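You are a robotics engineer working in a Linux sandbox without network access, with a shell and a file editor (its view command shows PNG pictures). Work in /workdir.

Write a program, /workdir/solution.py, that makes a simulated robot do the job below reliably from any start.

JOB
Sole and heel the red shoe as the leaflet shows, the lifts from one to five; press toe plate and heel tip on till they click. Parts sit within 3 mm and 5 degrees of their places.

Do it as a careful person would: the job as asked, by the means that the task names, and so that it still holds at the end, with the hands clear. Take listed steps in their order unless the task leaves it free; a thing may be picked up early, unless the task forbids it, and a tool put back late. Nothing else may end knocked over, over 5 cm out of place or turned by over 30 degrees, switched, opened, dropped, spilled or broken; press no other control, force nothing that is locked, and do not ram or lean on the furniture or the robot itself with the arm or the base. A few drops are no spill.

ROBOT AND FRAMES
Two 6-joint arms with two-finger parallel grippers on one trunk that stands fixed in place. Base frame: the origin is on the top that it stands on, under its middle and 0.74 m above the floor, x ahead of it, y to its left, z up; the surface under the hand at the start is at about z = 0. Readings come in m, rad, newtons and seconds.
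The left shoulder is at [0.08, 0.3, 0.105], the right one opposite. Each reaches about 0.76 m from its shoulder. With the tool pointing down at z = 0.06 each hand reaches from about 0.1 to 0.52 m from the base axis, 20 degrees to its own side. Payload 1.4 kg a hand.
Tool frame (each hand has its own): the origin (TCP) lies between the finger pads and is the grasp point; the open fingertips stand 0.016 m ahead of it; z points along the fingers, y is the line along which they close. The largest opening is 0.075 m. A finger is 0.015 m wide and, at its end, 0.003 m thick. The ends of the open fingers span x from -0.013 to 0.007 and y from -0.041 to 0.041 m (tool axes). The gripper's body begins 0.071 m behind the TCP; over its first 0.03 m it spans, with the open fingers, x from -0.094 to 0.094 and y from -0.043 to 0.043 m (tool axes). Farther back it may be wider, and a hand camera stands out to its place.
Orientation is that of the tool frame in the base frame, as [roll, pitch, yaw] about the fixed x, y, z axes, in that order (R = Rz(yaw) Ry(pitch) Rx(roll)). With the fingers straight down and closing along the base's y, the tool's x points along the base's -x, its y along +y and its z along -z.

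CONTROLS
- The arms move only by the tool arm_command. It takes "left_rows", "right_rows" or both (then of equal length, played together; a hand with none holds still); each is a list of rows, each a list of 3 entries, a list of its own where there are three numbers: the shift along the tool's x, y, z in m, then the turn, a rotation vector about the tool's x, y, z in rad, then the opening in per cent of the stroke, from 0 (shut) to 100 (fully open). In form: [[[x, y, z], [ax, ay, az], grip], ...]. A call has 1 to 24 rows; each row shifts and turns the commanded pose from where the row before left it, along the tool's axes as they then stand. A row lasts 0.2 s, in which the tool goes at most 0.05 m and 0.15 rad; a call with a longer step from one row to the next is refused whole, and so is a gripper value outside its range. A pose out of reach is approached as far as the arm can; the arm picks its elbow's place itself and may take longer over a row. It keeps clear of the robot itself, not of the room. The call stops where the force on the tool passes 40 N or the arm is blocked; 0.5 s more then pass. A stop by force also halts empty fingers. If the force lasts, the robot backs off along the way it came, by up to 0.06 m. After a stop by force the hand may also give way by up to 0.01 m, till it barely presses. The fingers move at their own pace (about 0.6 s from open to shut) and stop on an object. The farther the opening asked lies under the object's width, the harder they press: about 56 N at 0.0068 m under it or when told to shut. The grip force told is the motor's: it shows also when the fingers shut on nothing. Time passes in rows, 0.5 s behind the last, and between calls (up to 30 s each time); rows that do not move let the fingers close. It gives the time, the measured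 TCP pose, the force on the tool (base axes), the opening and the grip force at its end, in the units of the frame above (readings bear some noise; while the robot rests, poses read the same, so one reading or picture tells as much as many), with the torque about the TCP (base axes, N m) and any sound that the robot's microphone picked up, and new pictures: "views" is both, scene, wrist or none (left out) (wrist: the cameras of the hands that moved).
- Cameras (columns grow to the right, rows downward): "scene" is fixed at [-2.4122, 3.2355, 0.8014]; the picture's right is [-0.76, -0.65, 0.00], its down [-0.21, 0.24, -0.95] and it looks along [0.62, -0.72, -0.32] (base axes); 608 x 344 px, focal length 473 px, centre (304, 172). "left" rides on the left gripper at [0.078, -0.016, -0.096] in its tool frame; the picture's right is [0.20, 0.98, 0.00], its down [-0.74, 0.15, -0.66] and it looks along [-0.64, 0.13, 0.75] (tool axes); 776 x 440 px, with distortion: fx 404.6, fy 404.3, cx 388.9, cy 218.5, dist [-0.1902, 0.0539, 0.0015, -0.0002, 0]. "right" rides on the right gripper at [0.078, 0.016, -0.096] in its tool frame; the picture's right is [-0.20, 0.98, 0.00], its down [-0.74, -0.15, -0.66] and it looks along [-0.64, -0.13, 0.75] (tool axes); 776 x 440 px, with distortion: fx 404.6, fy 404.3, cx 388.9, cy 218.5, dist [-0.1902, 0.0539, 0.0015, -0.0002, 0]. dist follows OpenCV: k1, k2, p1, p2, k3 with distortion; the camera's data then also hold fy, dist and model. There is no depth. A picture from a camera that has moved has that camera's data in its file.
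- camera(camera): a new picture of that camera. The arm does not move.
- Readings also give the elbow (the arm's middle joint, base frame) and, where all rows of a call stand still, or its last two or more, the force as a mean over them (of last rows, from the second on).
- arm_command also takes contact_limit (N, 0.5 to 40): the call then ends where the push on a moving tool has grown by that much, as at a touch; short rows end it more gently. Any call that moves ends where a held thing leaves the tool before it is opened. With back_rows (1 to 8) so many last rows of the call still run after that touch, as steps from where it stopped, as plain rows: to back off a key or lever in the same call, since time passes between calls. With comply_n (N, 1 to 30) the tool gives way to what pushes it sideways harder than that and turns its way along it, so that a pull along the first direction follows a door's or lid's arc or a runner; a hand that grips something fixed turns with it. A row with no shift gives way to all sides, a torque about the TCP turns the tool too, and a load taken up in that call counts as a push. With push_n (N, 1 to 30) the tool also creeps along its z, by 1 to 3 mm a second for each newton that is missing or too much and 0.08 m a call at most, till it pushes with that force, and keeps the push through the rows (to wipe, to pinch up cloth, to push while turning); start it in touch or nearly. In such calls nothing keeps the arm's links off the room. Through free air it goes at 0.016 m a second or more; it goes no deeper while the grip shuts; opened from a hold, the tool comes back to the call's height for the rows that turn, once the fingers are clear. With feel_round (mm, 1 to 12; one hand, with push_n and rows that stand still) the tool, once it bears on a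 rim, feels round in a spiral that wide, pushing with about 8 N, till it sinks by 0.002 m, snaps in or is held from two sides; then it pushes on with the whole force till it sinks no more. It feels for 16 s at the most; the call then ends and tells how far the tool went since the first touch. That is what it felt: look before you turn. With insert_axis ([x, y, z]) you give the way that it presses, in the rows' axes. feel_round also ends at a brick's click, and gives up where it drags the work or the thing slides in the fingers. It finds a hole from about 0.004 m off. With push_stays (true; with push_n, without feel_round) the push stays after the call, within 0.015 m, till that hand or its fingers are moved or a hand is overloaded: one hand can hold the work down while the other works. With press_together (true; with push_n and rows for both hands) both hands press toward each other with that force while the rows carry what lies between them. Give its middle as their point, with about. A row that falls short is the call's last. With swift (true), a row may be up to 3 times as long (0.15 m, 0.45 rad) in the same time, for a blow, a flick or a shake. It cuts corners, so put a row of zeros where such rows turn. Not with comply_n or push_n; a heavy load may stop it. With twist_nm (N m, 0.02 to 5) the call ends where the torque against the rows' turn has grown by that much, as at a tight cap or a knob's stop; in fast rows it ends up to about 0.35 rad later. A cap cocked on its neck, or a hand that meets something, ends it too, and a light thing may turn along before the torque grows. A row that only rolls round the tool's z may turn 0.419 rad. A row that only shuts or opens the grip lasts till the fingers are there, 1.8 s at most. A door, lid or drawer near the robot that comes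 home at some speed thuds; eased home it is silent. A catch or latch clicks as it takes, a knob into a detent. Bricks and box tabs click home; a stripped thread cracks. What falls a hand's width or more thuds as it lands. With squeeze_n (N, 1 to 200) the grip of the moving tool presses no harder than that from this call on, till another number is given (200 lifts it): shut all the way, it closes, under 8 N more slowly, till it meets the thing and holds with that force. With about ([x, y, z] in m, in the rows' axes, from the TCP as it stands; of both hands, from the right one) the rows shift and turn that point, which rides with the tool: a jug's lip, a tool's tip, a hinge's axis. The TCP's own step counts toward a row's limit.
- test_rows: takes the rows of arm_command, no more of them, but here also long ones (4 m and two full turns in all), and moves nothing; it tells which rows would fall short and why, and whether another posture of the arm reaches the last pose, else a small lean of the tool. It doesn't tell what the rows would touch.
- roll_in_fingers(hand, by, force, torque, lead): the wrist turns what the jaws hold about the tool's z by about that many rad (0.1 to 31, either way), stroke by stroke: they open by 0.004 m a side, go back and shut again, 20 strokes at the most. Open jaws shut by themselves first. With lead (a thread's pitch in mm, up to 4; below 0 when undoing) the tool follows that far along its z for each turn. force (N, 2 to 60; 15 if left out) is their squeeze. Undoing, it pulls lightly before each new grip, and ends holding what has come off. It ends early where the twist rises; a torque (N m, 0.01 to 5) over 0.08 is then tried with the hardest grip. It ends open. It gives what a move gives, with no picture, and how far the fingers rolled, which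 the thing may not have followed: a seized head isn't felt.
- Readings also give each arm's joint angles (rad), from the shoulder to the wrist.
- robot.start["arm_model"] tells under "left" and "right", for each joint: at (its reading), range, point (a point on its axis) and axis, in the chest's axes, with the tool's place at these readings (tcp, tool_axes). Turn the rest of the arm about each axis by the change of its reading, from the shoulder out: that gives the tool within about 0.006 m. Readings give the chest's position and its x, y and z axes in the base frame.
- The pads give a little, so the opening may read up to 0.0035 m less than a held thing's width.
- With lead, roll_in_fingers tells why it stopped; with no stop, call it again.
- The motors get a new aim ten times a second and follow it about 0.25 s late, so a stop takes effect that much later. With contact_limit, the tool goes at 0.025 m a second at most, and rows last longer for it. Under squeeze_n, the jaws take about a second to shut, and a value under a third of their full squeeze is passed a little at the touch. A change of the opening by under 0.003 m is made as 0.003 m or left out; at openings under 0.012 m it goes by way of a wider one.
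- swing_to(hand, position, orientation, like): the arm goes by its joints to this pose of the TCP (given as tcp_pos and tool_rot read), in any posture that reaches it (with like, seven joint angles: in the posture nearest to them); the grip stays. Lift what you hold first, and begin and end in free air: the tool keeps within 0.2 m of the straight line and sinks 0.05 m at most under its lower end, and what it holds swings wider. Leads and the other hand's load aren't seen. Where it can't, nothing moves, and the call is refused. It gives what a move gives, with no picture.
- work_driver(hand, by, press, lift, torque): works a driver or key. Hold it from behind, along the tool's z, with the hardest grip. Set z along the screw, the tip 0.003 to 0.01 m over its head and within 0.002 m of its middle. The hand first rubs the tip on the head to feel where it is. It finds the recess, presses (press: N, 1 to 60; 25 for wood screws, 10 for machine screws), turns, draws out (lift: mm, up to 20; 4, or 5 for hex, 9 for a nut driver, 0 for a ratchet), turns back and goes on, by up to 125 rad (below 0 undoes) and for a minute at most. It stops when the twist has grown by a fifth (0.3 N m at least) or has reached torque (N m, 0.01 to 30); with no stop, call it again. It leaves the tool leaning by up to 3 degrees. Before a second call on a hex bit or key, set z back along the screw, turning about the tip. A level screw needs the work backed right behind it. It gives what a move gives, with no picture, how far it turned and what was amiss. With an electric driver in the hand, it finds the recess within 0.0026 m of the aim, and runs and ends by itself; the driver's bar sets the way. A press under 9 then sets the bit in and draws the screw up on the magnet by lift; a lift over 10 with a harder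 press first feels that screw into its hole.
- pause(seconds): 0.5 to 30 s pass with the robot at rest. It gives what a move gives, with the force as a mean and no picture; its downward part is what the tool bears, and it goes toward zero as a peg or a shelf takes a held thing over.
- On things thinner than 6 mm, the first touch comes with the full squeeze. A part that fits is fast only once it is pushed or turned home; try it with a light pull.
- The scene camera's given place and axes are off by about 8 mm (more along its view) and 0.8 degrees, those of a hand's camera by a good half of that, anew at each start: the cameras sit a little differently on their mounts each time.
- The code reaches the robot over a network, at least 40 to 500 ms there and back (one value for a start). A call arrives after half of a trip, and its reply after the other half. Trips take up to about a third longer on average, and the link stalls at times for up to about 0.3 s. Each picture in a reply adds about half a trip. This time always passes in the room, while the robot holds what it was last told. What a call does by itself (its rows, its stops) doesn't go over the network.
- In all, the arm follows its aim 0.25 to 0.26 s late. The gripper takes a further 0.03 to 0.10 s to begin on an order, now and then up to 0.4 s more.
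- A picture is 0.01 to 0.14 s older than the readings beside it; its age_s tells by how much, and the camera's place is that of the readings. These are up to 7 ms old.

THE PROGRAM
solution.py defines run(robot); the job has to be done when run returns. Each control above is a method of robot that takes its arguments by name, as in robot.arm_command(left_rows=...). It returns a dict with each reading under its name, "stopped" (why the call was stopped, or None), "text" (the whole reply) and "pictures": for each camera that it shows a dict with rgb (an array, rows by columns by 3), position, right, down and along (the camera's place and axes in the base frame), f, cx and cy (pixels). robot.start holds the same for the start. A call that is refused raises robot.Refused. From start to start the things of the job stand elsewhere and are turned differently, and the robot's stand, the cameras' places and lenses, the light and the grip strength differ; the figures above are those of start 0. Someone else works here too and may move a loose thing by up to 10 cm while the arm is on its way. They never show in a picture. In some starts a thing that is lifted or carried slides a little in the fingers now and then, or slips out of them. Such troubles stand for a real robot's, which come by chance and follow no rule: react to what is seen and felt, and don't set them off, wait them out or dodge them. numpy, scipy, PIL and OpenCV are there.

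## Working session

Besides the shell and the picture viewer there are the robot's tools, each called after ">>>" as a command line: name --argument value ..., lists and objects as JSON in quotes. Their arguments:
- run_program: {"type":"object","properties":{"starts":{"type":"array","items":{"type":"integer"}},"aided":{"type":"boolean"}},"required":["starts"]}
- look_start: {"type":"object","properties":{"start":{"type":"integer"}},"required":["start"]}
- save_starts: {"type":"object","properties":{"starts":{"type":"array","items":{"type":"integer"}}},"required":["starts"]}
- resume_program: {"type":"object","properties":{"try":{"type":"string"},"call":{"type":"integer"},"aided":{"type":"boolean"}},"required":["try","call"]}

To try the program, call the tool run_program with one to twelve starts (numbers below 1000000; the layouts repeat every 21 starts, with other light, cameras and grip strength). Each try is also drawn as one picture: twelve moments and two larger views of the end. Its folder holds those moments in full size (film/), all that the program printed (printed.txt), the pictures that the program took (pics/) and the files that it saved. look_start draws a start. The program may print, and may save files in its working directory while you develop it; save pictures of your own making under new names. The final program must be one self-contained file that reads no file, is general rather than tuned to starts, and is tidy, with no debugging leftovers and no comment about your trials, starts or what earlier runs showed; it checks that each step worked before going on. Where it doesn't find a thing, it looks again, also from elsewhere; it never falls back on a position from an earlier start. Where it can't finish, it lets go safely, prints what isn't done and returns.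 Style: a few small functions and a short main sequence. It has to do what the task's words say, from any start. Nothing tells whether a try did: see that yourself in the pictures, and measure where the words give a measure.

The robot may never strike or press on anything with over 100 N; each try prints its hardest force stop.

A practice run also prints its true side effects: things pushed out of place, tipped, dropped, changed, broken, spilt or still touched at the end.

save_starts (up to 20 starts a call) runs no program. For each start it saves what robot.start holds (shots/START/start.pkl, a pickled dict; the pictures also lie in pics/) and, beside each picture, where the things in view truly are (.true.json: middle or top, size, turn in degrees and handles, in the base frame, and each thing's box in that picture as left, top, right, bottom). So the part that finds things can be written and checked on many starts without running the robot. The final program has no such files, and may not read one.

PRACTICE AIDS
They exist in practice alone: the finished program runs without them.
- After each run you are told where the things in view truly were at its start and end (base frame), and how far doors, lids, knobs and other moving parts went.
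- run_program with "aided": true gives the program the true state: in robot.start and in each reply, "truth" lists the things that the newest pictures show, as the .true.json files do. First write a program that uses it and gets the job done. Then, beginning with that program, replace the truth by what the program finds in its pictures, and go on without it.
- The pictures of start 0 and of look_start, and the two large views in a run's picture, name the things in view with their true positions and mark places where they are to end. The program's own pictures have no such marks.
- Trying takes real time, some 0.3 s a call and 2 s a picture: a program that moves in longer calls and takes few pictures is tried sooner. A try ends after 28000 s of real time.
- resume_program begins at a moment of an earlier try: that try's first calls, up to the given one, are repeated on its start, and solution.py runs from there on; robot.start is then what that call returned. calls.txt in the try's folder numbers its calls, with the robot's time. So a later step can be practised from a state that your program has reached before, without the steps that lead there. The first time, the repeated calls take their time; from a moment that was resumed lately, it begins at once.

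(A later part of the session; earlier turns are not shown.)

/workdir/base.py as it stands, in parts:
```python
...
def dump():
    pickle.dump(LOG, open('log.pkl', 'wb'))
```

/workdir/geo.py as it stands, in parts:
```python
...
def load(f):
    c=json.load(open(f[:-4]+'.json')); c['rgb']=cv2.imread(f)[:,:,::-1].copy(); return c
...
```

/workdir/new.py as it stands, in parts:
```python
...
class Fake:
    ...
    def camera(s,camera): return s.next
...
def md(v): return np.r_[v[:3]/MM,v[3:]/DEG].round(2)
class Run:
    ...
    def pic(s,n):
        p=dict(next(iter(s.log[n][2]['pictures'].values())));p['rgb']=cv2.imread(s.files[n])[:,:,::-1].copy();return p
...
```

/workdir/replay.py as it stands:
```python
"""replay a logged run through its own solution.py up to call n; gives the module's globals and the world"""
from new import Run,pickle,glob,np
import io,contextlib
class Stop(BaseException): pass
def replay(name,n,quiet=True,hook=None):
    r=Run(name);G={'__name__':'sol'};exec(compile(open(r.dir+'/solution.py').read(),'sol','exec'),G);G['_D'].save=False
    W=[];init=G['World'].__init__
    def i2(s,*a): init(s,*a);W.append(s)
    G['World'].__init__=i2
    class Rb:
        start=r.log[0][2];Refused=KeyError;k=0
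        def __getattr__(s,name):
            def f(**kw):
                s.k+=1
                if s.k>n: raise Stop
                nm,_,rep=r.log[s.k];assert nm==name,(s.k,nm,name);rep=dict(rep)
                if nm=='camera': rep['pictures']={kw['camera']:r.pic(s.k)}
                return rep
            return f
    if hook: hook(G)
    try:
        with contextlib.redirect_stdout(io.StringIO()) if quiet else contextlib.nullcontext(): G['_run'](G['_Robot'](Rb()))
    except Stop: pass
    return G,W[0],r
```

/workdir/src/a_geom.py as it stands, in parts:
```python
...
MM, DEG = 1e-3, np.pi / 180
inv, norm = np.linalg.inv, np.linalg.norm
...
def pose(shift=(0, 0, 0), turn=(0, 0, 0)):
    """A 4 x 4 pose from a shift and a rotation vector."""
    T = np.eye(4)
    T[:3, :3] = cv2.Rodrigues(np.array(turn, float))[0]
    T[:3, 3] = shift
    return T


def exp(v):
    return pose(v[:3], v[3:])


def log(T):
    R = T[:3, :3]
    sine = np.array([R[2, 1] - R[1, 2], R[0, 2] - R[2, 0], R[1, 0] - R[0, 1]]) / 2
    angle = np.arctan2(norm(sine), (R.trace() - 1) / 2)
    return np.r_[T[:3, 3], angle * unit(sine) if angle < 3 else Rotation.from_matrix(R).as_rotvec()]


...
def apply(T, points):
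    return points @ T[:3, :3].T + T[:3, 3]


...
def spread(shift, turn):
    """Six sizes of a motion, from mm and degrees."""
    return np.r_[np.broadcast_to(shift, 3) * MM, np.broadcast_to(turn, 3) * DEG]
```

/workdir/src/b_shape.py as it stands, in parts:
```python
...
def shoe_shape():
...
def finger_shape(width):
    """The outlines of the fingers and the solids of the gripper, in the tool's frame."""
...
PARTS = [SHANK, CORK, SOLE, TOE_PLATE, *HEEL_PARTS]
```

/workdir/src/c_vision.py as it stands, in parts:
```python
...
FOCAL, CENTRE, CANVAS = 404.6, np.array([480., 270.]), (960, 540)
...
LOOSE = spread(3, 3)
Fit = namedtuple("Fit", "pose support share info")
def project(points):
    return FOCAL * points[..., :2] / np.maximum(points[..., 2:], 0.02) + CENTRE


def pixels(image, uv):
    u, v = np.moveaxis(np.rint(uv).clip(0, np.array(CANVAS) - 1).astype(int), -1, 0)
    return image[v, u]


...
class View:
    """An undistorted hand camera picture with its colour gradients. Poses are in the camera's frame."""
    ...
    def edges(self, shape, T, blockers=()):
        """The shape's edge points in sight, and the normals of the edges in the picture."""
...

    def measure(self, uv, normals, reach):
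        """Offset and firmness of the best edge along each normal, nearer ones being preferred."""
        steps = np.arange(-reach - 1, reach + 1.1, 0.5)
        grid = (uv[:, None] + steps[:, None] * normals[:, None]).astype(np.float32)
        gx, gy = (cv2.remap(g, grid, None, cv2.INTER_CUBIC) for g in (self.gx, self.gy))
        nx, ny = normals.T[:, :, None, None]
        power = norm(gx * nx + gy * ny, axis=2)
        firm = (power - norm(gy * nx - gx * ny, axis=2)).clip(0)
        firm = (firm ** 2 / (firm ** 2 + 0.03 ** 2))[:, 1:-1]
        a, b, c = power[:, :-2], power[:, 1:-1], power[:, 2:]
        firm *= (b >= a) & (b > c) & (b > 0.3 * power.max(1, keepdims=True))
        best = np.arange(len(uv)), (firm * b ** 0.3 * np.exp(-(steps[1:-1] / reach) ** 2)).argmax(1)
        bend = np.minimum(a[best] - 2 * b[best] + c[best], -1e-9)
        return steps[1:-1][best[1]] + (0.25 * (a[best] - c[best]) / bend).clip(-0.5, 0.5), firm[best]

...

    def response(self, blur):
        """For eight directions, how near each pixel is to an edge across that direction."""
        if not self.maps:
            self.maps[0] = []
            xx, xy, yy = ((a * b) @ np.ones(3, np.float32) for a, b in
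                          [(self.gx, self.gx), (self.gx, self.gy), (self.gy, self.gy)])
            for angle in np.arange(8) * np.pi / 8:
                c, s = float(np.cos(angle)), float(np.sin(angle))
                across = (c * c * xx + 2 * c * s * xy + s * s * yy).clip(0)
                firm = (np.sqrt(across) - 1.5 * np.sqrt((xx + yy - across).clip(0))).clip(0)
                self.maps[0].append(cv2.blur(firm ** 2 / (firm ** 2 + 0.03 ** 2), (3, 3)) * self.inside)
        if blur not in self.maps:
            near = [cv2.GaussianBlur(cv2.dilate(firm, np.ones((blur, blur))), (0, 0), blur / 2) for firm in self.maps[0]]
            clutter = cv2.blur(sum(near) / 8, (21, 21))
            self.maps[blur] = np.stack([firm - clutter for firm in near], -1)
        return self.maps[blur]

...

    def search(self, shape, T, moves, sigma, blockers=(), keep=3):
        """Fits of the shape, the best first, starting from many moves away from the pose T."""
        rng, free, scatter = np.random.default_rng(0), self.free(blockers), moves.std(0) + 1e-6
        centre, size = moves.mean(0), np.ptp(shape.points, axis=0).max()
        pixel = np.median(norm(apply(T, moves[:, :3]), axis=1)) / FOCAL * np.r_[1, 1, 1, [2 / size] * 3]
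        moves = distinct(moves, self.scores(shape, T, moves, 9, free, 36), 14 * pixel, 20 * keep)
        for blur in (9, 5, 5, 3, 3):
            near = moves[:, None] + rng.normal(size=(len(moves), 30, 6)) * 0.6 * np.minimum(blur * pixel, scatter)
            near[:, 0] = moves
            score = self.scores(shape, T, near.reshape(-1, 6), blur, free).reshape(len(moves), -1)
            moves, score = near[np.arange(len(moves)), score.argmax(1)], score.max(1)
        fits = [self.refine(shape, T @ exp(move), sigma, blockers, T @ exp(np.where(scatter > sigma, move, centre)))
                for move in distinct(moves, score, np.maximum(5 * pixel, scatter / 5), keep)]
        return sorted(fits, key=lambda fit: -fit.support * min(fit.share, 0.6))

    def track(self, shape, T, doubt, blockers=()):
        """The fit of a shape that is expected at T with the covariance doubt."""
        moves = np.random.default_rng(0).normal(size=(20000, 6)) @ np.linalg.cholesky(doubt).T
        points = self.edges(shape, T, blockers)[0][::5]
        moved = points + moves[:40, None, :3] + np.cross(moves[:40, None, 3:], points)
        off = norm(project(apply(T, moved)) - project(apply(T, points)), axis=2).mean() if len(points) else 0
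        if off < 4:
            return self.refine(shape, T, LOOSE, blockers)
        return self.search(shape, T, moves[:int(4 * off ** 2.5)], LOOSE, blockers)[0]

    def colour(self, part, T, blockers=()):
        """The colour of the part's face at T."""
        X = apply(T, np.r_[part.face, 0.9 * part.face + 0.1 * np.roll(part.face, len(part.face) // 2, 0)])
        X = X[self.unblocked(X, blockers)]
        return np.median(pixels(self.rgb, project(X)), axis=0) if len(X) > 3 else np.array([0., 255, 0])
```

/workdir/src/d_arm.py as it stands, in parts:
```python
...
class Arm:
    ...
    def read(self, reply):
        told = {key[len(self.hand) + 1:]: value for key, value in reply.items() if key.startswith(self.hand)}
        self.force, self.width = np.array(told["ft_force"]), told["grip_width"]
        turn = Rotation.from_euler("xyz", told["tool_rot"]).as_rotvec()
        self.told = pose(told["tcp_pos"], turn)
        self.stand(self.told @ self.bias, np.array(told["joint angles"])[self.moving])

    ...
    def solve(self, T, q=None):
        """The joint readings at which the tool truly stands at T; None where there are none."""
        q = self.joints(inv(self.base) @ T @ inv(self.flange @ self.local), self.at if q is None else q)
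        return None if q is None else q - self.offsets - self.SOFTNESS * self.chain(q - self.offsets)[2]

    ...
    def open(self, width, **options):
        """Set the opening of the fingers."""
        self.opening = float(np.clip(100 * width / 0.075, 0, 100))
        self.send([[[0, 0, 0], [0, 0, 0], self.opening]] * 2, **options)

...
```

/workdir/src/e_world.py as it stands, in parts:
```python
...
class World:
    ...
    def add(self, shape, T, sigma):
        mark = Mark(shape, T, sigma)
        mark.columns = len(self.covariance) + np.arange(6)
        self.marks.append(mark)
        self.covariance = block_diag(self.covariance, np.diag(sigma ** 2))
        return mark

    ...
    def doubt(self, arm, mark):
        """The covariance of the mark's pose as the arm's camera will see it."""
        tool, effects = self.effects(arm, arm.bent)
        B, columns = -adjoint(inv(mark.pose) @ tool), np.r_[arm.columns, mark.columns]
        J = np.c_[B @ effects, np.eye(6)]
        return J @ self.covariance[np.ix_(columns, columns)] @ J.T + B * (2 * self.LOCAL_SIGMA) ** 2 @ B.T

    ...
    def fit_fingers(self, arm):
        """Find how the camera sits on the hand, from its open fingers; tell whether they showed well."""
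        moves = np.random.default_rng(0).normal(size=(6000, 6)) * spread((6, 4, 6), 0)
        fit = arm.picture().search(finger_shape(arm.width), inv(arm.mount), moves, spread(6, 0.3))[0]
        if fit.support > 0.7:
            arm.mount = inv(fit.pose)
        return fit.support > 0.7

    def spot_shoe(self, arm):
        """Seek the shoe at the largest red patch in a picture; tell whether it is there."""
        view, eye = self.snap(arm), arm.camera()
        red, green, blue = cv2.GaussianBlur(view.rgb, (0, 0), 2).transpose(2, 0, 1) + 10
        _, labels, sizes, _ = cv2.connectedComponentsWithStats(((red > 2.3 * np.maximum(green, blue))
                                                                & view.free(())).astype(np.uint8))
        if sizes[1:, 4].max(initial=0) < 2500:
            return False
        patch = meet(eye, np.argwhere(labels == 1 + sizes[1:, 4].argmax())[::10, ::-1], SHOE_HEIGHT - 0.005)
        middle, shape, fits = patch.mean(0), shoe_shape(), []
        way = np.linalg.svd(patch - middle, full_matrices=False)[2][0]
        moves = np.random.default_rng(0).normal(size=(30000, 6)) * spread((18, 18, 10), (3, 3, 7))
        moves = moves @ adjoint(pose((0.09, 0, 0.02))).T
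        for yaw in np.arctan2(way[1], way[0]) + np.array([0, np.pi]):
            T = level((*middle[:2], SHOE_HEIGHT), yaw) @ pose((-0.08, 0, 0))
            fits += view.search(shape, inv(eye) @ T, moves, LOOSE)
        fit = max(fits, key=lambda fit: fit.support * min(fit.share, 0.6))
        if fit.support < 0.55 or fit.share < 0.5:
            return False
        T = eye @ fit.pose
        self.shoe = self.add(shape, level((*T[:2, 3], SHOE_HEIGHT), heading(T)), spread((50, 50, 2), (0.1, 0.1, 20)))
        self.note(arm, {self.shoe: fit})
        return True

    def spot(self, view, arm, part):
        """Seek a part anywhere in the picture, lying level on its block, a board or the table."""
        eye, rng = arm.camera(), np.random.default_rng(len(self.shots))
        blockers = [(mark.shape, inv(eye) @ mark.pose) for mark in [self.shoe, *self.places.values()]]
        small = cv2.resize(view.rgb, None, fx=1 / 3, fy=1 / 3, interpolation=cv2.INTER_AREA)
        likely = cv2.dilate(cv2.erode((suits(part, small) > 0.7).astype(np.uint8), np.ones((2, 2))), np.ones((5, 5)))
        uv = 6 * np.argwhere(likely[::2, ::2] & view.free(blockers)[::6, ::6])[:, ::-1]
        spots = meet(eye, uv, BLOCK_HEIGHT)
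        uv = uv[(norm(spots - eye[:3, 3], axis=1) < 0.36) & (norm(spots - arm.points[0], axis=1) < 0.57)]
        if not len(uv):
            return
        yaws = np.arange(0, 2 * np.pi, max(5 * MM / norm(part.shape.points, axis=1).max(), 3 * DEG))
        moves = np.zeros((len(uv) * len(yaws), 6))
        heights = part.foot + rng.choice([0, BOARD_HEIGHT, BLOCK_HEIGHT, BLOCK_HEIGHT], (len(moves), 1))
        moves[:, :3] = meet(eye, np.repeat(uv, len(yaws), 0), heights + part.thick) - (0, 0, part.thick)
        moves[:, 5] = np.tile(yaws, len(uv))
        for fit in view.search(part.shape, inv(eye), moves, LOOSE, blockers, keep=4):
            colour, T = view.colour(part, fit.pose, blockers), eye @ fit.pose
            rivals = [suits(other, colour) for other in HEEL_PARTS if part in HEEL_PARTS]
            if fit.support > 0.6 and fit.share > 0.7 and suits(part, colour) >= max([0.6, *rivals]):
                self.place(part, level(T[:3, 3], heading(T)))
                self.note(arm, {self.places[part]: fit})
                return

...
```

View /workdir/tmp/m.png

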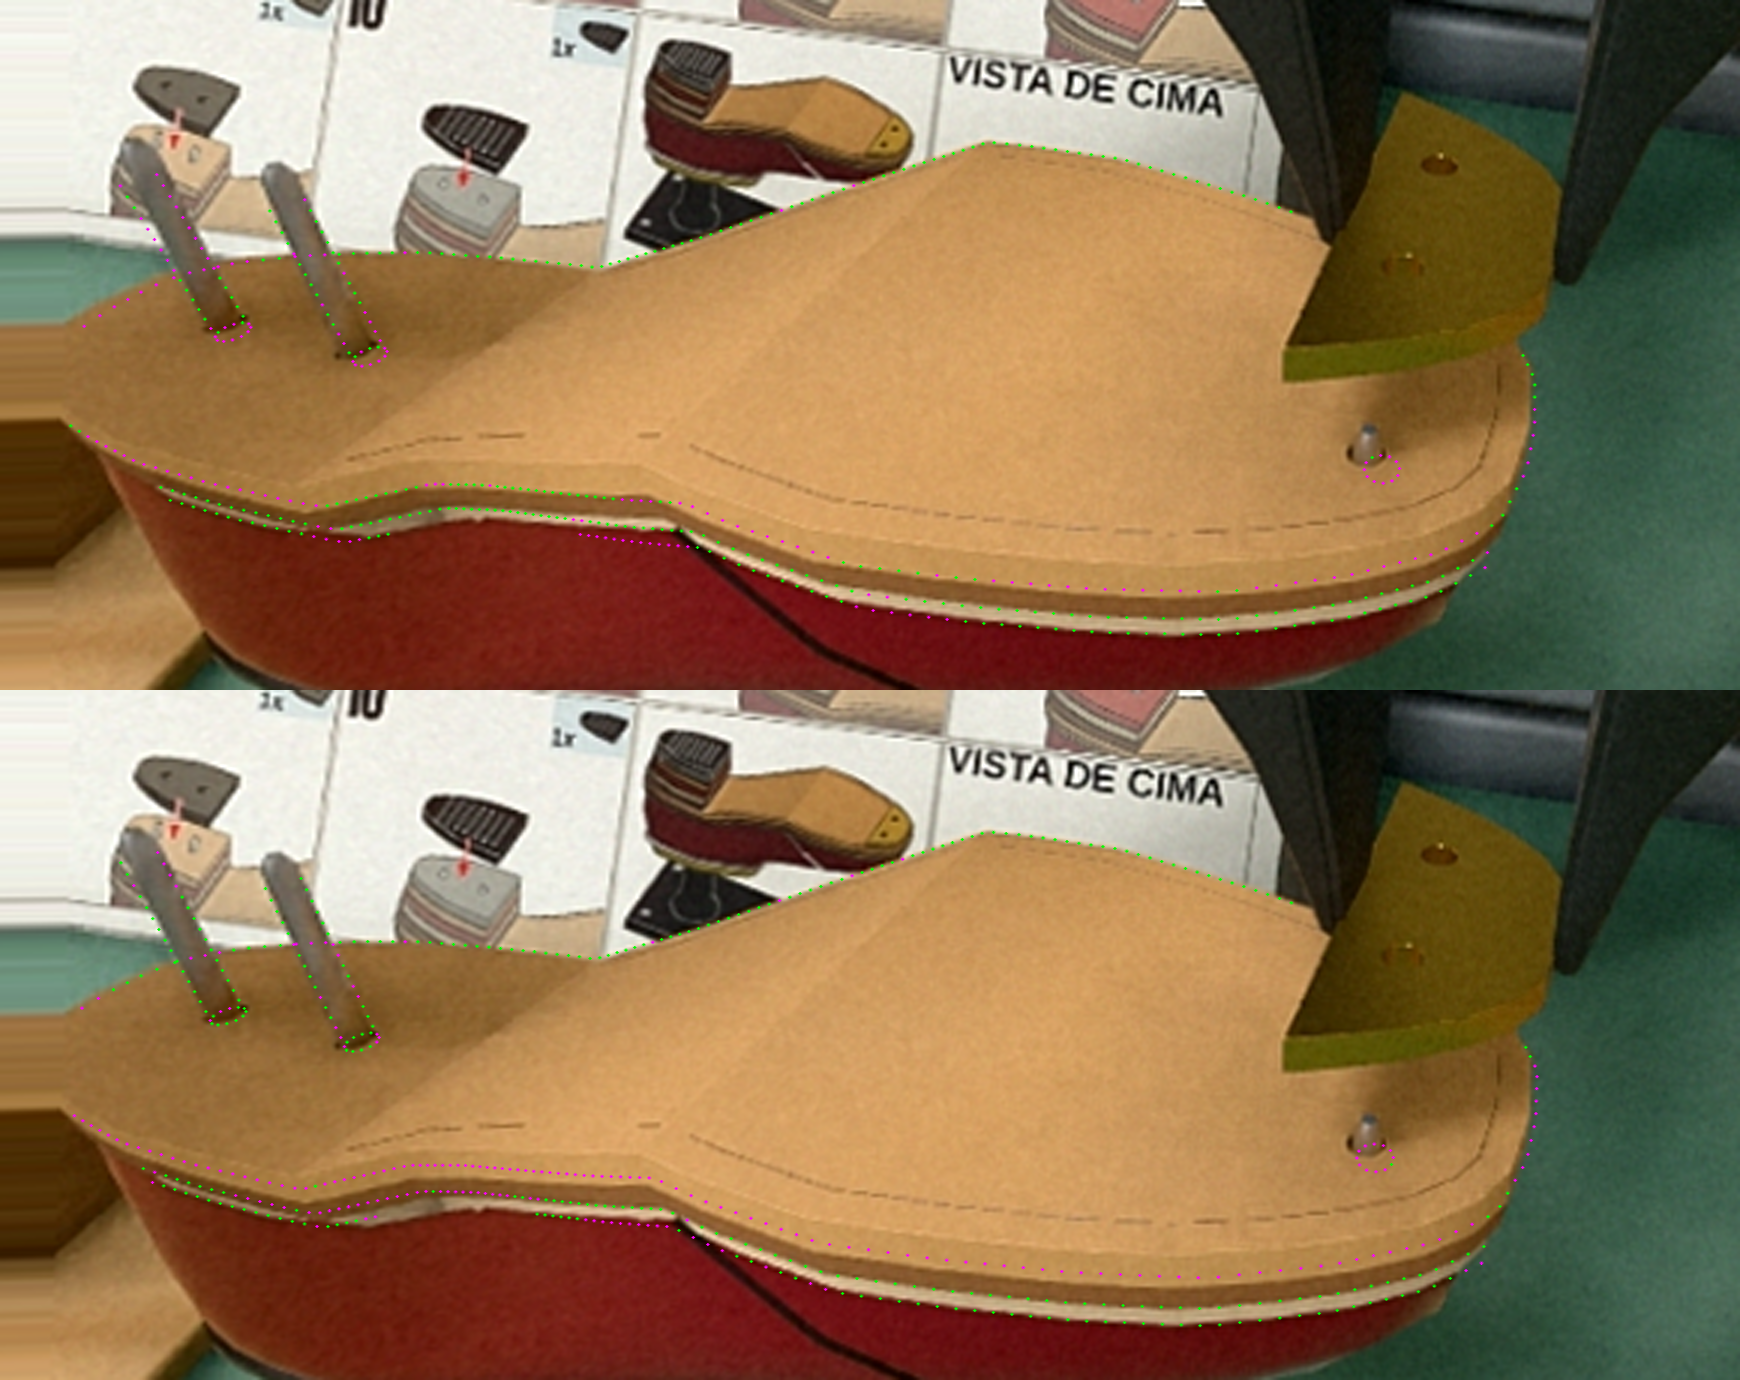

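```bash
cd /workdir; python - <<'E'
f='src/c_vision.py';s=open(f).read()
a=s.index('    def measure');b=s.index('    def response')
s=s[:a]+'''    def profile(self, uv, normals, reach):
        """At half-pixel steps along each normal: the strength of the nearest edge, its offset and its firmness."""
        steps = np.arange(-reach - 0.5, reach + 0.6, 0.5)
        grid = (uv[:, None] + steps[:, None] * normals[:, None]).astype(np.float32)
        gx, gy = (cv2.remap(g, grid, None, cv2.INTER_CUBIC) for g in (self.gx, self.gy))
        nx, ny = normals.T[:, :, None, None]
        power = norm(gx * nx + gy * ny, axis=2)
        firm = (power - norm(gy * nx - gx * ny, axis=2)).clip(0)[:, 1:-1]
        a, b, c = power[:, :-2], power[:, 1:-1], power[:, 2:]
        peak = (b >= a) & (b > c) & (b > 0.3 * cv2.dilate(power, np.ones((1, 11)))[:, 1:-1])
        offsets = steps[1:-1] + (0.25 * (a - c) / np.minimum(a - 2 * b + c, -1e-9)).clip(-0.5, 0.5)
        return b, offsets, peak * firm ** 2 / (firm ** 2 + 0.03 ** 2)

    def measure(self, uv, normals, reach):
        """Offset and firmness of the best edge along each normal, nearer ones being preferred."""
        power, offsets, firm = self.profile(uv, normals, reach + 0.5)
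        best = np.arange(len(uv)), (firm * power ** 0.3 * np.exp(-(offsets / reach) ** 2)).argmax(1)
        return offsets[best], firm[best]

    def refine(self, shape, T, sigma, blockers=(), prior=None, reaches=(2, 2)):
        """Pull the pose T onto the picture's edges, held softly to the prior pose."""
        prior, hold = T if prior is None else prior, np.diag(1 / sigma ** 2)
        for reach in reaches:
            points, normals = self.edges(shape, T, blockers)
            if len(points) < 15:
                return Fit(T, 0., 0, np.zeros((6, 6)))
            uv = project(apply(T, points))
            offsets, firm = self.measure(uv, normals, reach)
            target = (uv * normals).sum(1) + offsets
            for _ in range(3):
                miss, J = target - (project(apply(T, points)) * normals).sum(1), rates(T, points, normals)
                weight = 0.5 * firm / (1 + (miss / (0.3 * reach)) ** 2)
                info = J.T * weight @ J
                T = T @ exp(np.linalg.solve(info + hold, J.T @ (weight * miss) - hold @ log(inv(prior) @ T)))
        support = firm * np.exp(-(miss / 1.2) ** 2)
        return Fit(T, support.mean(), len(points) / min((~shape.walls.any(1)).sum(), 500), info)

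    def lock(self, shape, T, doubt, blockers=()):
        """The likeliest pose of a shape that is expected at T with the covariance doubt."""
        rng, root = np.random.default_rng(0), np.linalg.cholesky(doubt)
        points, normals = self.edges(shape, T, blockers)
        if len(points) < 15:
            return T
        points, normals = points[::len(points) // 300 + 1], normals[::len(points) // 300 + 1]
        J = (rates(T, points, normals) @ root).astype(np.float32)
        off = norm(J, axis=1).mean()
        if off > 7:
            return self.search(shape, T, rng.normal(size=(min(int(4 * off ** 2.5), 20000), 6)) @ root.T, blockers)[0].pose
        firm, moves = self.profile(project(apply(T, points)), normals, 25)[2], np.zeros((1, 6))
        for scatter, count in (1.3, 2500), (0.5, 30), (0.3, 30), (0.2, 30), (0.1, 30):
            moves = np.r_[moves, (moves[:, None] + scatter * rng.normal(size=(len(moves), count, 6))).reshape(-1, 6)]
            near = np.exp(-(np.subtract.outer(*[np.arange(101) / 2] * 2) / max(1.2, 0.3 * scatter * off)) ** 2)
            at = (2 * moves.astype(np.float32) @ J.T + 50.5).clip(0, 100).astype(np.int32)
            score = 60 * (firm @ near).clip(0, 1)[np.arange(len(J)), at].mean(1) - (moves ** 2).sum(1) / 2
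            moves = moves[np.argsort(-score)[:30]]
        return T @ exp(root @ moves[0])

    def track(self, shape, T, doubt, blockers=()):
        """The fit, by this picture alone, of a shape that is expected at T with the covariance doubt."""
        return self.refine(shape, self.lock(shape, T, doubt, blockers), LOOSE, blockers)

'''+s[b:]
a=s.index('    def track',s.index('def search'));b=s.index('    def colour')
s=s[:a]+s[b:]
s=s.replace('def search(self, shape, T, moves, sigma, blockers=(), keep=3):','def search(self, shape, T, moves, blockers=(), sigma=LOOSE, keep=3):')
s=s.replace('''T @ exp(np.where(scatter > sigma, move, centre)))
''','''T @ exp(np.where(scatter > sigma, move, centre)),
                            (6, 4, 3, 2, 2))
''')
s=s.replace('''def pixels(''','''def rates(T, points, normals):
    """By how many pixels the edge points of a shape at T move along their normals, for each small motion of it."""
    X = apply(T, points)
    pull = FOCAL / X[:, 2:] * np.c_[normals, -(normals * X[:, :2]).sum(1) / X[:, 2]] @ T[:3, :3]
    return np.c_[pull, np.cross(points, pull)]


def pixels(''')
open(f,'w').write(s)
f='src/e_world.py';s=open(f).read()
s=s.replace('moves, spread(6, 0.3))[0]','moves, sigma=spread(6, 0.3))[0]').replace('view.search(shape, inv(eye) @ T, moves, LOOSE)','view.search(shape, inv(eye) @ T, moves)').replace('moves, LOOSE, blockers, keep=4)','moves, blockers, keep=4)')
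open(f,'w').write(s)
E
cat > t4.py <<'E'
from new import *
from replay import replay
shots=[]
def hook(G):
    s0=G['World'].sight
    def s1(w,view,arm,mark):
        if mark is w.shoe:
            shots.append(dict(n=G['_D'].n,T=inv(arm.camera())@mark.pose,doubt=w.doubt(arm,mark),set=[p.name for p in w.set],width=arm.width,mount=arm.mount,held=arm.held and arm.held.name,grasp=arm.grasp,hand=arm.hand))
        return s0(w,view,arm,mark)
    G['World'].sight=s1
G,w,r=replay('011',999,hook=hook)
pickle.dump(shots,open('tmp/shots011.pkl','wb'))
E
OMP_NUM_THREADS=1 python t4.py
cat > t5.py <<'E'
from new import *
r=Run('011');P={p.name:p for p in PARTS};rng=np.random.default_rng(1)
for s in pickle.load(open('tmp/shots011.pkl','rb')):
    S=shoe_shape()
    for n in s['set']: S.add(P[n].shape,P[n].seat)
    v=View(r.pic(s['n']));v.blockers=[(finger_shape(s['width']),inv(s['mount']))]+([(P[s['held']].shape,inv(s['mount'])@s['grasp'])] if s['held'] else [])
    if len(v.edges(S,s['T'])[0])<60: continue
    at=inv(s['T'])@inv(s['mount']);at=pose(at[:3,3]);o=[];t0=time.time()
    D=2*s['doubt']
    f0=v.track(S,s['T'],D)
    for k in range(5):
        T=s['T']@exp(np.linalg.cholesky(D)@rng.normal(size=6));f=v.track(S,T,D);o.append((f.support,norm(log(inv(f0.pose@at)@f.pose@at)[:3])/MM))
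    o=np.array(o);print(s['n'],s['hand'][0],len(s['set']),s['held'],f'{f0.support:.2f}/{f0.share:.1f}',md(log(inv(s['T']@at)@f0.pose@at)),o[:,0].round(2),o[:,1].round(1),round((time.time()-t0)/6,2))
E
OMP_NUM_THREADS=1 python t5.py
```

```text
8 l 0 None 0.71/1.5 [ 2.35  0.38  0.56 -0.15 -0.1  -0.67] [0.71 0.71 0.71 0.71 0.71] [0.  0.  0.  0.  0.3] 0.14
10 l 0 None 0.75/1.5 [-0.6  -2.68 -0.26 -1.02 -0.15 -0.56] [0.74 0.75 0.75 0.75 0.75] [0.1 0.1 0.1 0.1 0.1] 0.03
12 l 0 None 0.76/1.5 [ 0.43  3.1   0.57 -0.92 -0.72 -0.32] [0.76 0.76 0.76 0.76 0.76] [0.  0.1 0.1 0.1 0. ] 0.03
14 l 0 None 0.71/1.5 [-1.45  0.89  0.62 -0.6   0.03 -0.21] [0.71 0.71 0.71 0.71 0.71] [0.1 1.6 0.2 0.2 0.1] 0.03
16 l 0 None 0.78/1.1 [ 1.59  0.7   0.34 -0.26  0.18 -0.01] [0.78 0.78 0.79 0.78 0.79] [0.  0.  0.1 0.  0.1] 0.03
18 l 0 None 0.68/0.7 [-0.26  1.18  0.91 -0.29 -0.22 -0.03] [0.68 0.66 0.68 0.68 0.68] [0.2 4.6 0.2 0.1 0.1] 0.02
21 r 0 None 0.77/1.2 [-9.29  3.54  2.42  0.16  3.14 -1.45] [0.65 0.72 0.72 0.73 0.73] [2.5 4.6 4.5 4.6 4.6] 0.21
23 r 0 None 0.71/1.5 [ 0.46 -0.15  1.07 -0.17  0.38 -0.22] [0.71 0.71 0.71 0.71 0.71] [0.  0.  0.  0.  0.1] 0.03
25 r 0 None 0.69/1.4 [-0.2   1.42  0.2  -0.69  0.23  0.06] [0.69 0.69 0.69 0.69 0.69] [0.  0.1 0.  0.2 0. ] 0.03
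28 l 0 None 0.79/0.4 [ 0.23 -0.01  0.82 -0.29  0.09  0.07] [0.73 0.79 0.79 0.79 0.79] [1.8 0.  0.  0.1 0. ] 0.02
45 l 0 shank 0.88/0.3 [ 0.27 -1.5  -1.44  2.51  0.08  1.45] [0.88 0.87 0.89 0.88 0.88] [0.1 0.3 0.1 0.1 0.2] 0.02
47 l 0 shank 0.79/0.3 [-0.46  0.76 -2.49 -0.15  0.24  0.17] [0.78 0.78 0.78 0.79 0.79] [0.2 0.9 0.  0.  0.1] 0.02
49 l 0 shank 0.76/0.3 [-0.19  0.27 -1.84 -0.23 -0.13 -0.03] [0.76 0.75 0.76 0.76 0.76] [0.1 0.1 0.3 2.1 0.1] 0.02
51 l 0 shank 0.77/0.3 [-0.28  0.25 -1.92 -0.13 -0.04 -0.01] [0.77 0.77 0.76 0.76 0.76] [0.  0.1 0.3 1.3 0. ] 0.02
53 l 0 shank 0.78/0.3 [-0.7  -0.04 -1.65  0.04  0.05  0.05] [0.78 0.78 0.78 0.78 0.78] [0.1 0.1 0.1 0.2 0.1] 0.02
55 l 0 shank 0.74/0.4 [-0.64  0.01 -0.95 -0.21 -0.45  0.  ] [0.74 0.74 0.74 0.74 0.74] [0.  0.2 0.  0.1 0. ] 0.02
57 l 0 shank 0.73/0.4 [ 0.2  -0.22 -0.63 -0.16 -0.34 -0.11] [0.74 0.73 0.74 0.73 0.74] [0.4 0.  0.1 0.1 0.2] 0.02
61 l 0 None 0.74/0.7 [-1.38 -0.11 -1.23  0.15  0.37  0.13] [0.74 0.74 0.75 0.75 0.75] [0.1 0.3 0.8 0.8 0.7] 0.03
80 l 1 cork filler 0.68/1.4 [-1.35  0.61  0.46 -0.33  0.18  0.11] [0.68 0.68 0.68 0.68 0.68] [0.1 0.2 0.2 0.1 0.1] 0.04
82 l 1 cork filler 0.67/1.4 [ 0.64 -0.83  0.76 -0.26 -0.2  -0.27] [0.67 0.67 0.67 0.63 0.67] [0.4 0.2 0.4 1.3 0.5] 0.04
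84 l 1 cork filler 0.72/1.4 [ 0.08  1.2  -0.01 -0.44  0.24  0.58] [0.72 0.72 0.72 0.67 0.67] [0.  0.  0.  3.1 2.9] 0.03
86 l 1 cork filler 0.65/1.4 [-0.09  0.32 -0.68 -0.32  0.07  0.06] [0.66 0.71 0.66 0.66 0.66] [1.7 1.5 2.  1.7 1.7] 0.03
90 l 1 None 0.70/1.7 [ 0.    0.69  0.62 -0.27  0.01  0.13] [0.7 0.7 0.7 0.7 0.7] [0.  0.1 0.  0.1 0.1] 0.04
121 l 2 None 0.27/0.9 [-0.9   1.73 -1.53  0.53 -0.22  0.33] [0.27 0.26 0.29 0.26 0.27] [0.1 4.2 3.3 0.7 0.4] 0.03
123 l 3 None 0.56/0.2 [-0.71 -0.79  0.83  0.29 -0.25  0.05] [0.55 0.54 0.56 0.61 0.62] [0.9 0.7 0.4 1.9 1.8] 0.02
126 l 3 None 0.68/0.2 [-0.69 -0.69  1.6  -0.58 -0.09  0.3 ] [0.68 0.67 0.68 0.67 0.68] [0.  0.1 0.  0.  0. ] 0.02
136 l 3 toe plate 0.45/0.3 [-0.27 -0.34  1.84 -0.52 -0.08  0.15] [0.46 0.62 0.46 0.44 0.41] [5.9 7.  0.2 5.7 4.5] 0.03
138 l 3 toe plate 0.69/1.0 [-0.48  2.22  0.28 -0.46  0.36  0.31] [0.71 0.71 0.71 0.71 0.71] [0.3 0.3 0.3 0.3 0.5] 0.04
140 l 3 toe plate 0.67/1.0 [ 0.34  1.68  0.7  -0.43  0.05  0.48] [0.67 0.67 0.67 0.67 0.64] [0.1 0.1 0.  0.  0.2] 0.04
142 l 3 toe plate 0.65/1.0 [ 0.77  0.76  0.69 -0.45  0.02  0.3 ] [0.65 0.65 0.64 0.65 0.65] [0.  0.  0.3 0.  0.1] 0.04
144 l 3 toe plate 0.65/1.0 [ 1.15  0.62  0.8  -0.43  0.04  0.25] [0.63 0.65 0.65 0.64 0.61] [0.4 0.  0.1 0.2 0.4] 0.05
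146 l 3 toe plate 0.64/1.0 [ 1.02  0.59  0.02 -0.5   0.09  0.24] [0.64 0.65 0.65 0.64 0.65] [0.1 0.  0.  0.1 0.1] 0.04
148 l 3 toe plate 0.60/1.0 [ 1.05  0.71 -0.58 -0.51  0.13  0.18] [0.62 0.62 0.61 0.62 0.61] [0.2 0.1 0.1 0.1 0.1] 0.04
150 l 3 toe plate 0.63/1.0 [ 1.05  0.7  -0.95 -0.6   0.22  0.26] [0.62 0.61 0.59 0.57 0.62] [0.1 0.8 0.2 0.5 0.1] 0.04
152 l 3 toe plate 0.62/1.0 [ 1.01  0.56 -1.16 -0.61  0.21  0.19] [0.62 0.62 0.62 0.62 0.62] [0.1 0.  0.  0.1 0.1] 0.04
154 l 3 toe plate 0.63/1.0 [ 0.58  0.89 -1.53 -0.7   0.23  0.32] [0.63 0.63 0.62 0.63 0.63] [0.  0.  0.1 0.  0.1] 0.04
156 l 3 toe plate 0.63/1.0 [ 0.6   1.02 -2.16 -0.75  0.31  0.35] [0.63 0.6  0.63 0.63 0.61] [0.  0.8 0.1 0.  0.7] 0.04
161 l 3 None 0.62/1.1 [ 0.45  1.18  0.94 -0.41 -0.02  0.39] [0.57 0.62 0.62 0.61 0.62] [0.3 0.  0.  0.  0. ] 0.05
196 l 4 None 0.76/0.1 [-0.55 -1.06  2.62 -0.52 -0.41  0.11] [0.76 0.76 0.76 0.76 0.6 ] [0.1 0.2 0.  0.2 3.2] 0.01
206 r 4 None 0.66/0.1 [ 0.76 -0.49 -0.02  0.35  0.02  0.04] [0.66 0.56 0.5  0.65 0.65] [2.9 8.1 8.  1.7 1.5] 0.02
208 r 4 None 0.53/0.3 [ 0.9   1.46 -0.48 -0.19  0.04 -0.02] [0.53 0.53 0.53 0.53 0.53] [0.2 0.1 0.  0.1 0.2] 0.02
222 r 4 None 0.43/0.4 [ 1.88  1.44 -2.44 -0.34  0.02 -0.11] [0.44 0.41 0.44 0.42 0.43] [0.7 5.3 1.3 1.7 2.2] 0.02
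228 l 4 None 0.67/0.2 [-0.27  0.88  1.63 -0.61 -0.26 -0.03] [0.67 0.58 0.67 0.67 0.67] [0.2 1.2 0.2 0.1 0.3] 0.02
232 l 4 None 0.78/0.1 [-2.11  0.99  1.9  -0.48 -0.55  0.06] [0.78 0.76 0.78 0.77 0.78] [0.3 0.1 0.4 0.3 0.1] 0.01
240 l 4 None 0.71/0.2 [-1.18  0.99  2.93 -0.49 -0.35  0.05] [0.71 0.71 0.71 0.71 0.63] [0.4 0.1 0.2 0.  8.6] 0.02
257 l 4 lift 1 0.73/0.7 [-1.73  1.99  1.07 -0.48 -0.05  0.14] [0.73 0.73 0.73 0.73 0.73] [0.  0.1 0.  0.1 0.1] 0.03
259 l 4 lift 1 0.73/0.6 [-0.27  1.57  0.82 -0.74 -0.09  0.04] [0.72 0.72 0.74 0.73 0.5 ] [0.4 0.6 0.1 0.1 3.4] 0.04
261 l 4 lift 1 0.76/0.6 [ 0.38  1.13  1.37 -0.68 -0.07 -0.2 ] [0.76 0.76 0.75 0.76 0.76] [0.1 0.  0.1 0.  0.2] 0.03
263 l 4 lift 1 0.72/0.6 [ 0.03  1.31  0.5  -0.56 -0.11 -0.12] [0.73 0.72 0.72 0.73 0.72] [0.4 0.3 0.1 0.3 0.1] 0.03
265 l 4 lift 1 0.75/0.6 [-0.73  1.56  0.96 -0.64 -0.1  -0.06] [0.74 0.75 0.74 0.75 0.74] [0.3 0.1 0.1 0.1 0.1] 0.03
267 l 4 lift 1 0.79/0.6 [-0.33  0.99  1.08 -0.67 -0.01 -0.02] [0.76 0.79 0.79 0.79 0.79] [0.3 0.  0.1 0.1 0.1] 0.04
269 l 4 lift 1 0.72/0.6 [ 0.41  0.47  1.56 -0.63  0.08 -0.1 ] [0.72 0.71 0.72 0.71 0.71] [0.  0.1 0.1 0.1 0.1] 0.04
271 l 4 lift 1 0.68/0.5 [-0.02  1.34  1.42 -0.67  0.05  0.03] [0.54 0.53 0.68 0.68 0.68] [3.6 3.  0.1 0.4 0.1] 0.04
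275 l 4 None 0.64/0.7 [ 0.02  1.88  1.13 -0.6  -0.1  -0.13] [0.63 0.51 0.64 0.64 0.51] [0.  3.3 0.  0.  3.2] 0.03
306 l 5 None 0.73/0.2 [ 0.35  0.42  2.95 -0.49 -0.2   0.04] [0.74 0.74 0.74 0.72 0.73] [0.3 0.3 0.1 0.2 0.5] 0.02
321 l 5 lift 2 0.73/0.8 [-0.89  2.17 -0.22 -0.28 -0.21  0.11] [0.73 0.73 0.73 0.73 0.73] [0.1 0.1 0.1 0.  0.1] 0.04
323 l 5 lift 2 0.71/0.7 [-0.73  1.72 -0.02 -0.37 -0.26  0.11] [0.72 0.72 0.72 0.71 0.72] [0.1 0.  0.  0.  0.1] 0.04
325 l 5 lift 2 0.70/0.7 [-0.02  1.4   0.55 -0.33 -0.2   0.05] [0.7 0.7 0.7 0.7 0.7] [0.1 0.1 0.1 0.  0.1] 0.04
327 l 5 lift 2 0.71/0.6 [ 0.32  1.17  0.57 -0.41 -0.02 -0.08] [0.71 0.71 0.71 0.71 0.71] [0.  0.  0.  0.1 0.2] 0.03
329 l 5 lift 2 0.64/0.6 [ 0.13  0.78  1.06 -0.43 -0.04 -0.13] [0.62 0.6  0.62 0.63 0.64] [0.7 1.  1.  0.3 0.2] 0.03
331 l 5 lift 2 0.68/0.6 [-0.17  0.72  0.97 -0.65 -0.02 -0.09] [0.68 0.68 0.64 0.63 0.68] [0.4 0.1 1.5 1.2 0.4] 0.03
335 l 5 None 0.58/0.9 [-0.02  1.51  1.85 -0.63  0.12  0.06] [0.58 0.58 0.44 0.57 0.59] [0.2 0.2 2.9 0.9 0.5] 0.04
368 l 6 None 0.78/0.1 [ 0.99 -0.14  1.97 -0.21  0.15  0.31] [0.78 0.78 0.78 0.77 0.78] [0.7 0.1 0.2 0.3 0.1] 0.01
383 l 6 lift 3 0.67/0.8 [-1.07  2.55  0.64 -0.56 -0.3  -0.31] [0.67 0.67 0.67 0.67 0.67] [0.  0.  0.1 0.1 0. ] 0.04
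385 l 6 lift 3 0.72/0.8 [-0.87  2.11  0.31 -0.51 -0.32 -0.14] [0.71 0.71 0.71 0.71 0.7 ] [0.4 0.2 0.1 0.3 0.4] 0.04
387 l 6 lift 3 0.72/0.7 [-0.74  1.7   0.45 -0.57 -0.36 -0.1 ] [0.72 0.72 0.72 0.72 0.72] [0.3 0.3 0.1 0.2 0.1] 0.04
389 l 6 lift 3 0.71/0.7 [-0.56  1.47  1.02 -0.6  -0.22 -0.16] [0.71 0.71 0.71 0.71 0.71] [0.3 0.1 0.4 0.7 0.9] 0.04
391 l 6 lift 3 0.68/0.7 [ 0.23  1.43  0.52 -0.43 -0.29 -0.19] [0.68 0.67 0.68 0.67 0.68] [0.7 0.2 0.2 0.2 0.6] 0.04
393 l 6 lift 3 0.64/0.6 [-0.16  0.89  1.19 -0.68 -0.03 -0.09] [0.64 0.63 0.64 0.63 0.65] [0.8 0.2 0.1 0.3 0.1] 0.04
397 l 6 None 0.59/0.9 [-0.37  2.25  0.27 -0.48 -0.31 -0.24] [0.59 0.59 0.59 0.59 0.57] [0.1 0.  0.1 0.  2.2] 0.04
400 r 7 None 0.52/0.1 [ 0.04  1.64 -1.23 -0.31  0.29 -0.01] [0.52 0.46 0.33 0.49 0.54] [2.4 1.6 5.3 2.2 5.8] 0.01
424 l 7 None 0.76/0.2 [ 0.94 -0.98  2.79 -0.49  0.07  0.01] [0.76 0.76 0.76 0.76 0.76] [0.4 0.4 0.3 0.  0.3] 0.02
439 l 7 lift 4 0.66/0.9 [ 0.17  1.42 -0.26 -0.04 -0.07  0.17] [0.66 0.66 0.66 0.66 0.66] [0.1 0.1 0.1 0.1 0.1] 0.04
441 l 7 lift 4 0.72/0.8 [-0.23  1.44  0.17 -0.17 -0.18  0.26] [0.72 0.72 0.71 0.64 0.72] [0.  0.  0.1 1.1 0.1] 0.05
443 l 7 lift 4 0.72/0.8 [-0.14  1.26  0.38 -0.21 -0.16  0.1 ] [0.72 0.73 0.72 0.73 0.72] [0.  0.2 0.  0.2 0.1] 0.04
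445 l 7 lift 4 0.71/0.8 [ 0.19  1.17  0.53 -0.18 -0.08  0.13] [0.71 0.71 0.71 0.71 0.68] [0.  0.  0.  0.1 1.7] 0.04
447 l 7 lift 4 0.71/0.8 [ 0.08  1.37  0.81 -0.3  -0.13 -0.01] [0.71 0.71 0.71 0.71 0.71] [0.5 0.  0.  0.  0.1] 0.04
449 l 7 lift 4 0.71/0.8 [-0.12  1.32  0.65 -0.38 -0.25 -0.16] [0.71 0.71 0.66 0.71 0.71] [0.3 0.1 0.3 0.2 0.3] 0.04
451 l 7 lift 4 0.69/0.7 [-0.55  1.8   0.24 -0.36 -0.33 -0.16] [0.69 0.69 0.69 0.69 0.69] [0.  0.2 0.1 0.1 0.3] 0.04
455 l 7 None 0.60/1.0 [ 0.67  1.12  0.23 -0.13  0.05  0.4 ] [0.6 0.6 0.6 0.6 0.6] [0.3 0.1 0.1 0.  0.3] 0.04
483 l 8 None 0.78/0.2 [ 0.59 -0.19  3.76 -0.64  0.16  0.18] [0.78 0.78 0.78 0.78 0.78] [0.2 0.1 0.2 0.2 0.1] 0.02
498 l 8 lift 5 0.68/0.9 [-0.72  2.49 -0.21 -0.31 -0.32 -0.04] [0.68 0.68 0.68 0.68 0.41] [0.  0.1 0.  0.1 3.6] 0.04
500 l 8 lift 5 0.69/0.9 [-0.35  1.59 -0.57 -0.42 -0.34  0.  ] [0.69 0.69 0.69 0.69 0.69] [0.3 0.  0.  0.  0. ] 0.04
502 l 8 lift 5 0.70/0.9 [-0.33  1.8   0.71 -0.37 -0.35 -0.12] [0.7 0.7 0.7 0.7 0.7] [0.  0.  0.  0.  0.1] 0.04
504 l 8 lift 5 0.70/0.9 [-0.05  1.18  0.12 -0.57 -0.38 -0.21] [0.69 0.7  0.68 0.7  0.69] [0.1 0.1 0.2 0.1 0. ] 0.05
506 l 8 lift 5 0.69/0.9 [ 0.09  1.4   0.74 -0.48 -0.2  -0.3 ] [0.69 0.69 0.69 0.69 0.69] [0.  0.  0.  0.  0.1] 0.05
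508 l 8 lift 5 0.69/0.9 [-0.14  1.46  0.83 -0.46 -0.29 -0.3 ] [0.69 0.69 0.69 0.69 0.41] [0.1 0.  0.  0.  3.6] 0.04
510 l 8 lift 5 0.69/0.8 [-0.49  1.67  1.03 -0.56 -0.27 -0.42] [0.68 0.68 0.68 0.68 0.69] [0.1 0.  0.1 0.  0.1] 0.05
512 l 8 lift 5 0.68/0.9 [-0.09  1.26  1.07 -0.61 -0.25 -0.23] [0.68 0.68 0.62 0.68 0.68] [0.1 0.  0.3 0.2 0. ] 0.04
514 l 8 lift 5 0.68/0.8 [-0.08  1.31  1.16 -0.72 -0.3  -0.41] [0.68 0.68 0.67 0.68 0.68] [0.1 0.1 0.3 0.1 0. ] 0.04
518 l 8 None 0.59/1.0 [ 0.65  0.72  1.72 -0.14  0.44  0.5 ] [0.59 0.59 0.58 0.59 0.59] [0.  0.2 2.3 0.1 0. ] 0.05
545 l 9 None 0.76/0.1 [ 0.09 -0.56  4.16 -0.85  0.27  0.02] [0.66 0.76 0.77 0.53 0.77] [0.8 0.4 0.5 5.  0.9] 0.02
560 l 9 heel tip 0.69/0.9 [-0.51  1.91  0.17 -0.36  0.06  0.03] [0.69 0.69 0.69 0.69 0.69] [0. 0. 0. 0. 0.] 0.05
562 l 9 heel tip 0.71/0.9 [ 0.06  1.37  1.24 -0.33 -0.14 -0.06] [0.54 0.71 0.71 0.71 0.71] [4.6 0.  0.  0.  0. ] 0.04
564 l 9 heel tip 0.68/0.9 [-0.28  0.96  0.89 -0.67 -0.02 -0.04] [0.69 0.68 0.69 0.69 0.68] [0.4 0.1 0.1 0.1 0. ] 0.05
566 l 9 heel tip 0.68/0.9 [ 0.12  1.33  1.08 -0.73 -0.02 -0.1 ] [0.68 0.68 0.68 0.68 0.68] [0.  0.1 0.  0.1 0. ] 0.05
568 l 9 heel tip 0.70/0.9 [ 0.42  1.56  0.68 -0.82 -0.21 -0.48] [0.69 0.4  0.69 0.69 0.69] [0.3 5.3 0.3 0.2 0.5] 0.05
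570 l 9 heel tip 0.70/0.9 [ 0.32  1.43  0.25 -0.84  0.01 -0.5 ] [0.7  0.7  0.7  0.69 0.7 ] [0.  0.3 0.3 0.4 0.1] 0.04
572 l 9 heel tip 0.70/0.9 [-0.01  1.42  0.83 -0.84 -0.01 -0.32] [0.7  0.69 0.68 0.69 0.68] [0.1 0.1 0.3 0.5 0.2] 0.05
574 l 9 heel tip 0.68/0.9 [ 0.31  1.77  0.23 -0.93  0.05 -0.34] [0.68 0.68 0.68 0.68 0.68] [0.2 0.3 0.  0.  0.2] 0.05
576 l 9 heel tip 0.55/0.9 [ 0.7  -0.42 -0.93 -0.68  0.2  -0.15] [0.55 0.55 0.55 0.55 0.56] [0.7 0.1 0.8 0.4 0.3] 0.04
578 l 9 heel tip 0.55/0.9 [ 0.49 -1.26 -1.78 -0.76  0.25 -0.08] [0.56 0.55 0.55 0.31 0.55] [0.  0.  0.2 4.  0.2] 0.04
580 l 9 heel tip 0.55/0.9 [-0.08 -1.79 -2.08 -0.65  0.03 -0.09] [0.4  0.55 0.38 0.4  0.55] [5.2 0.4 5.3 5.2 0. ] 0.04
585 l 9 None 0.54/1.0 [-0.28  1.3   1.58 -0.35  0.   -0.02] [0.54 0.54 0.54 0.54 0.53] [0.3 0.1 0.  0.2 0.1] 0.05
```

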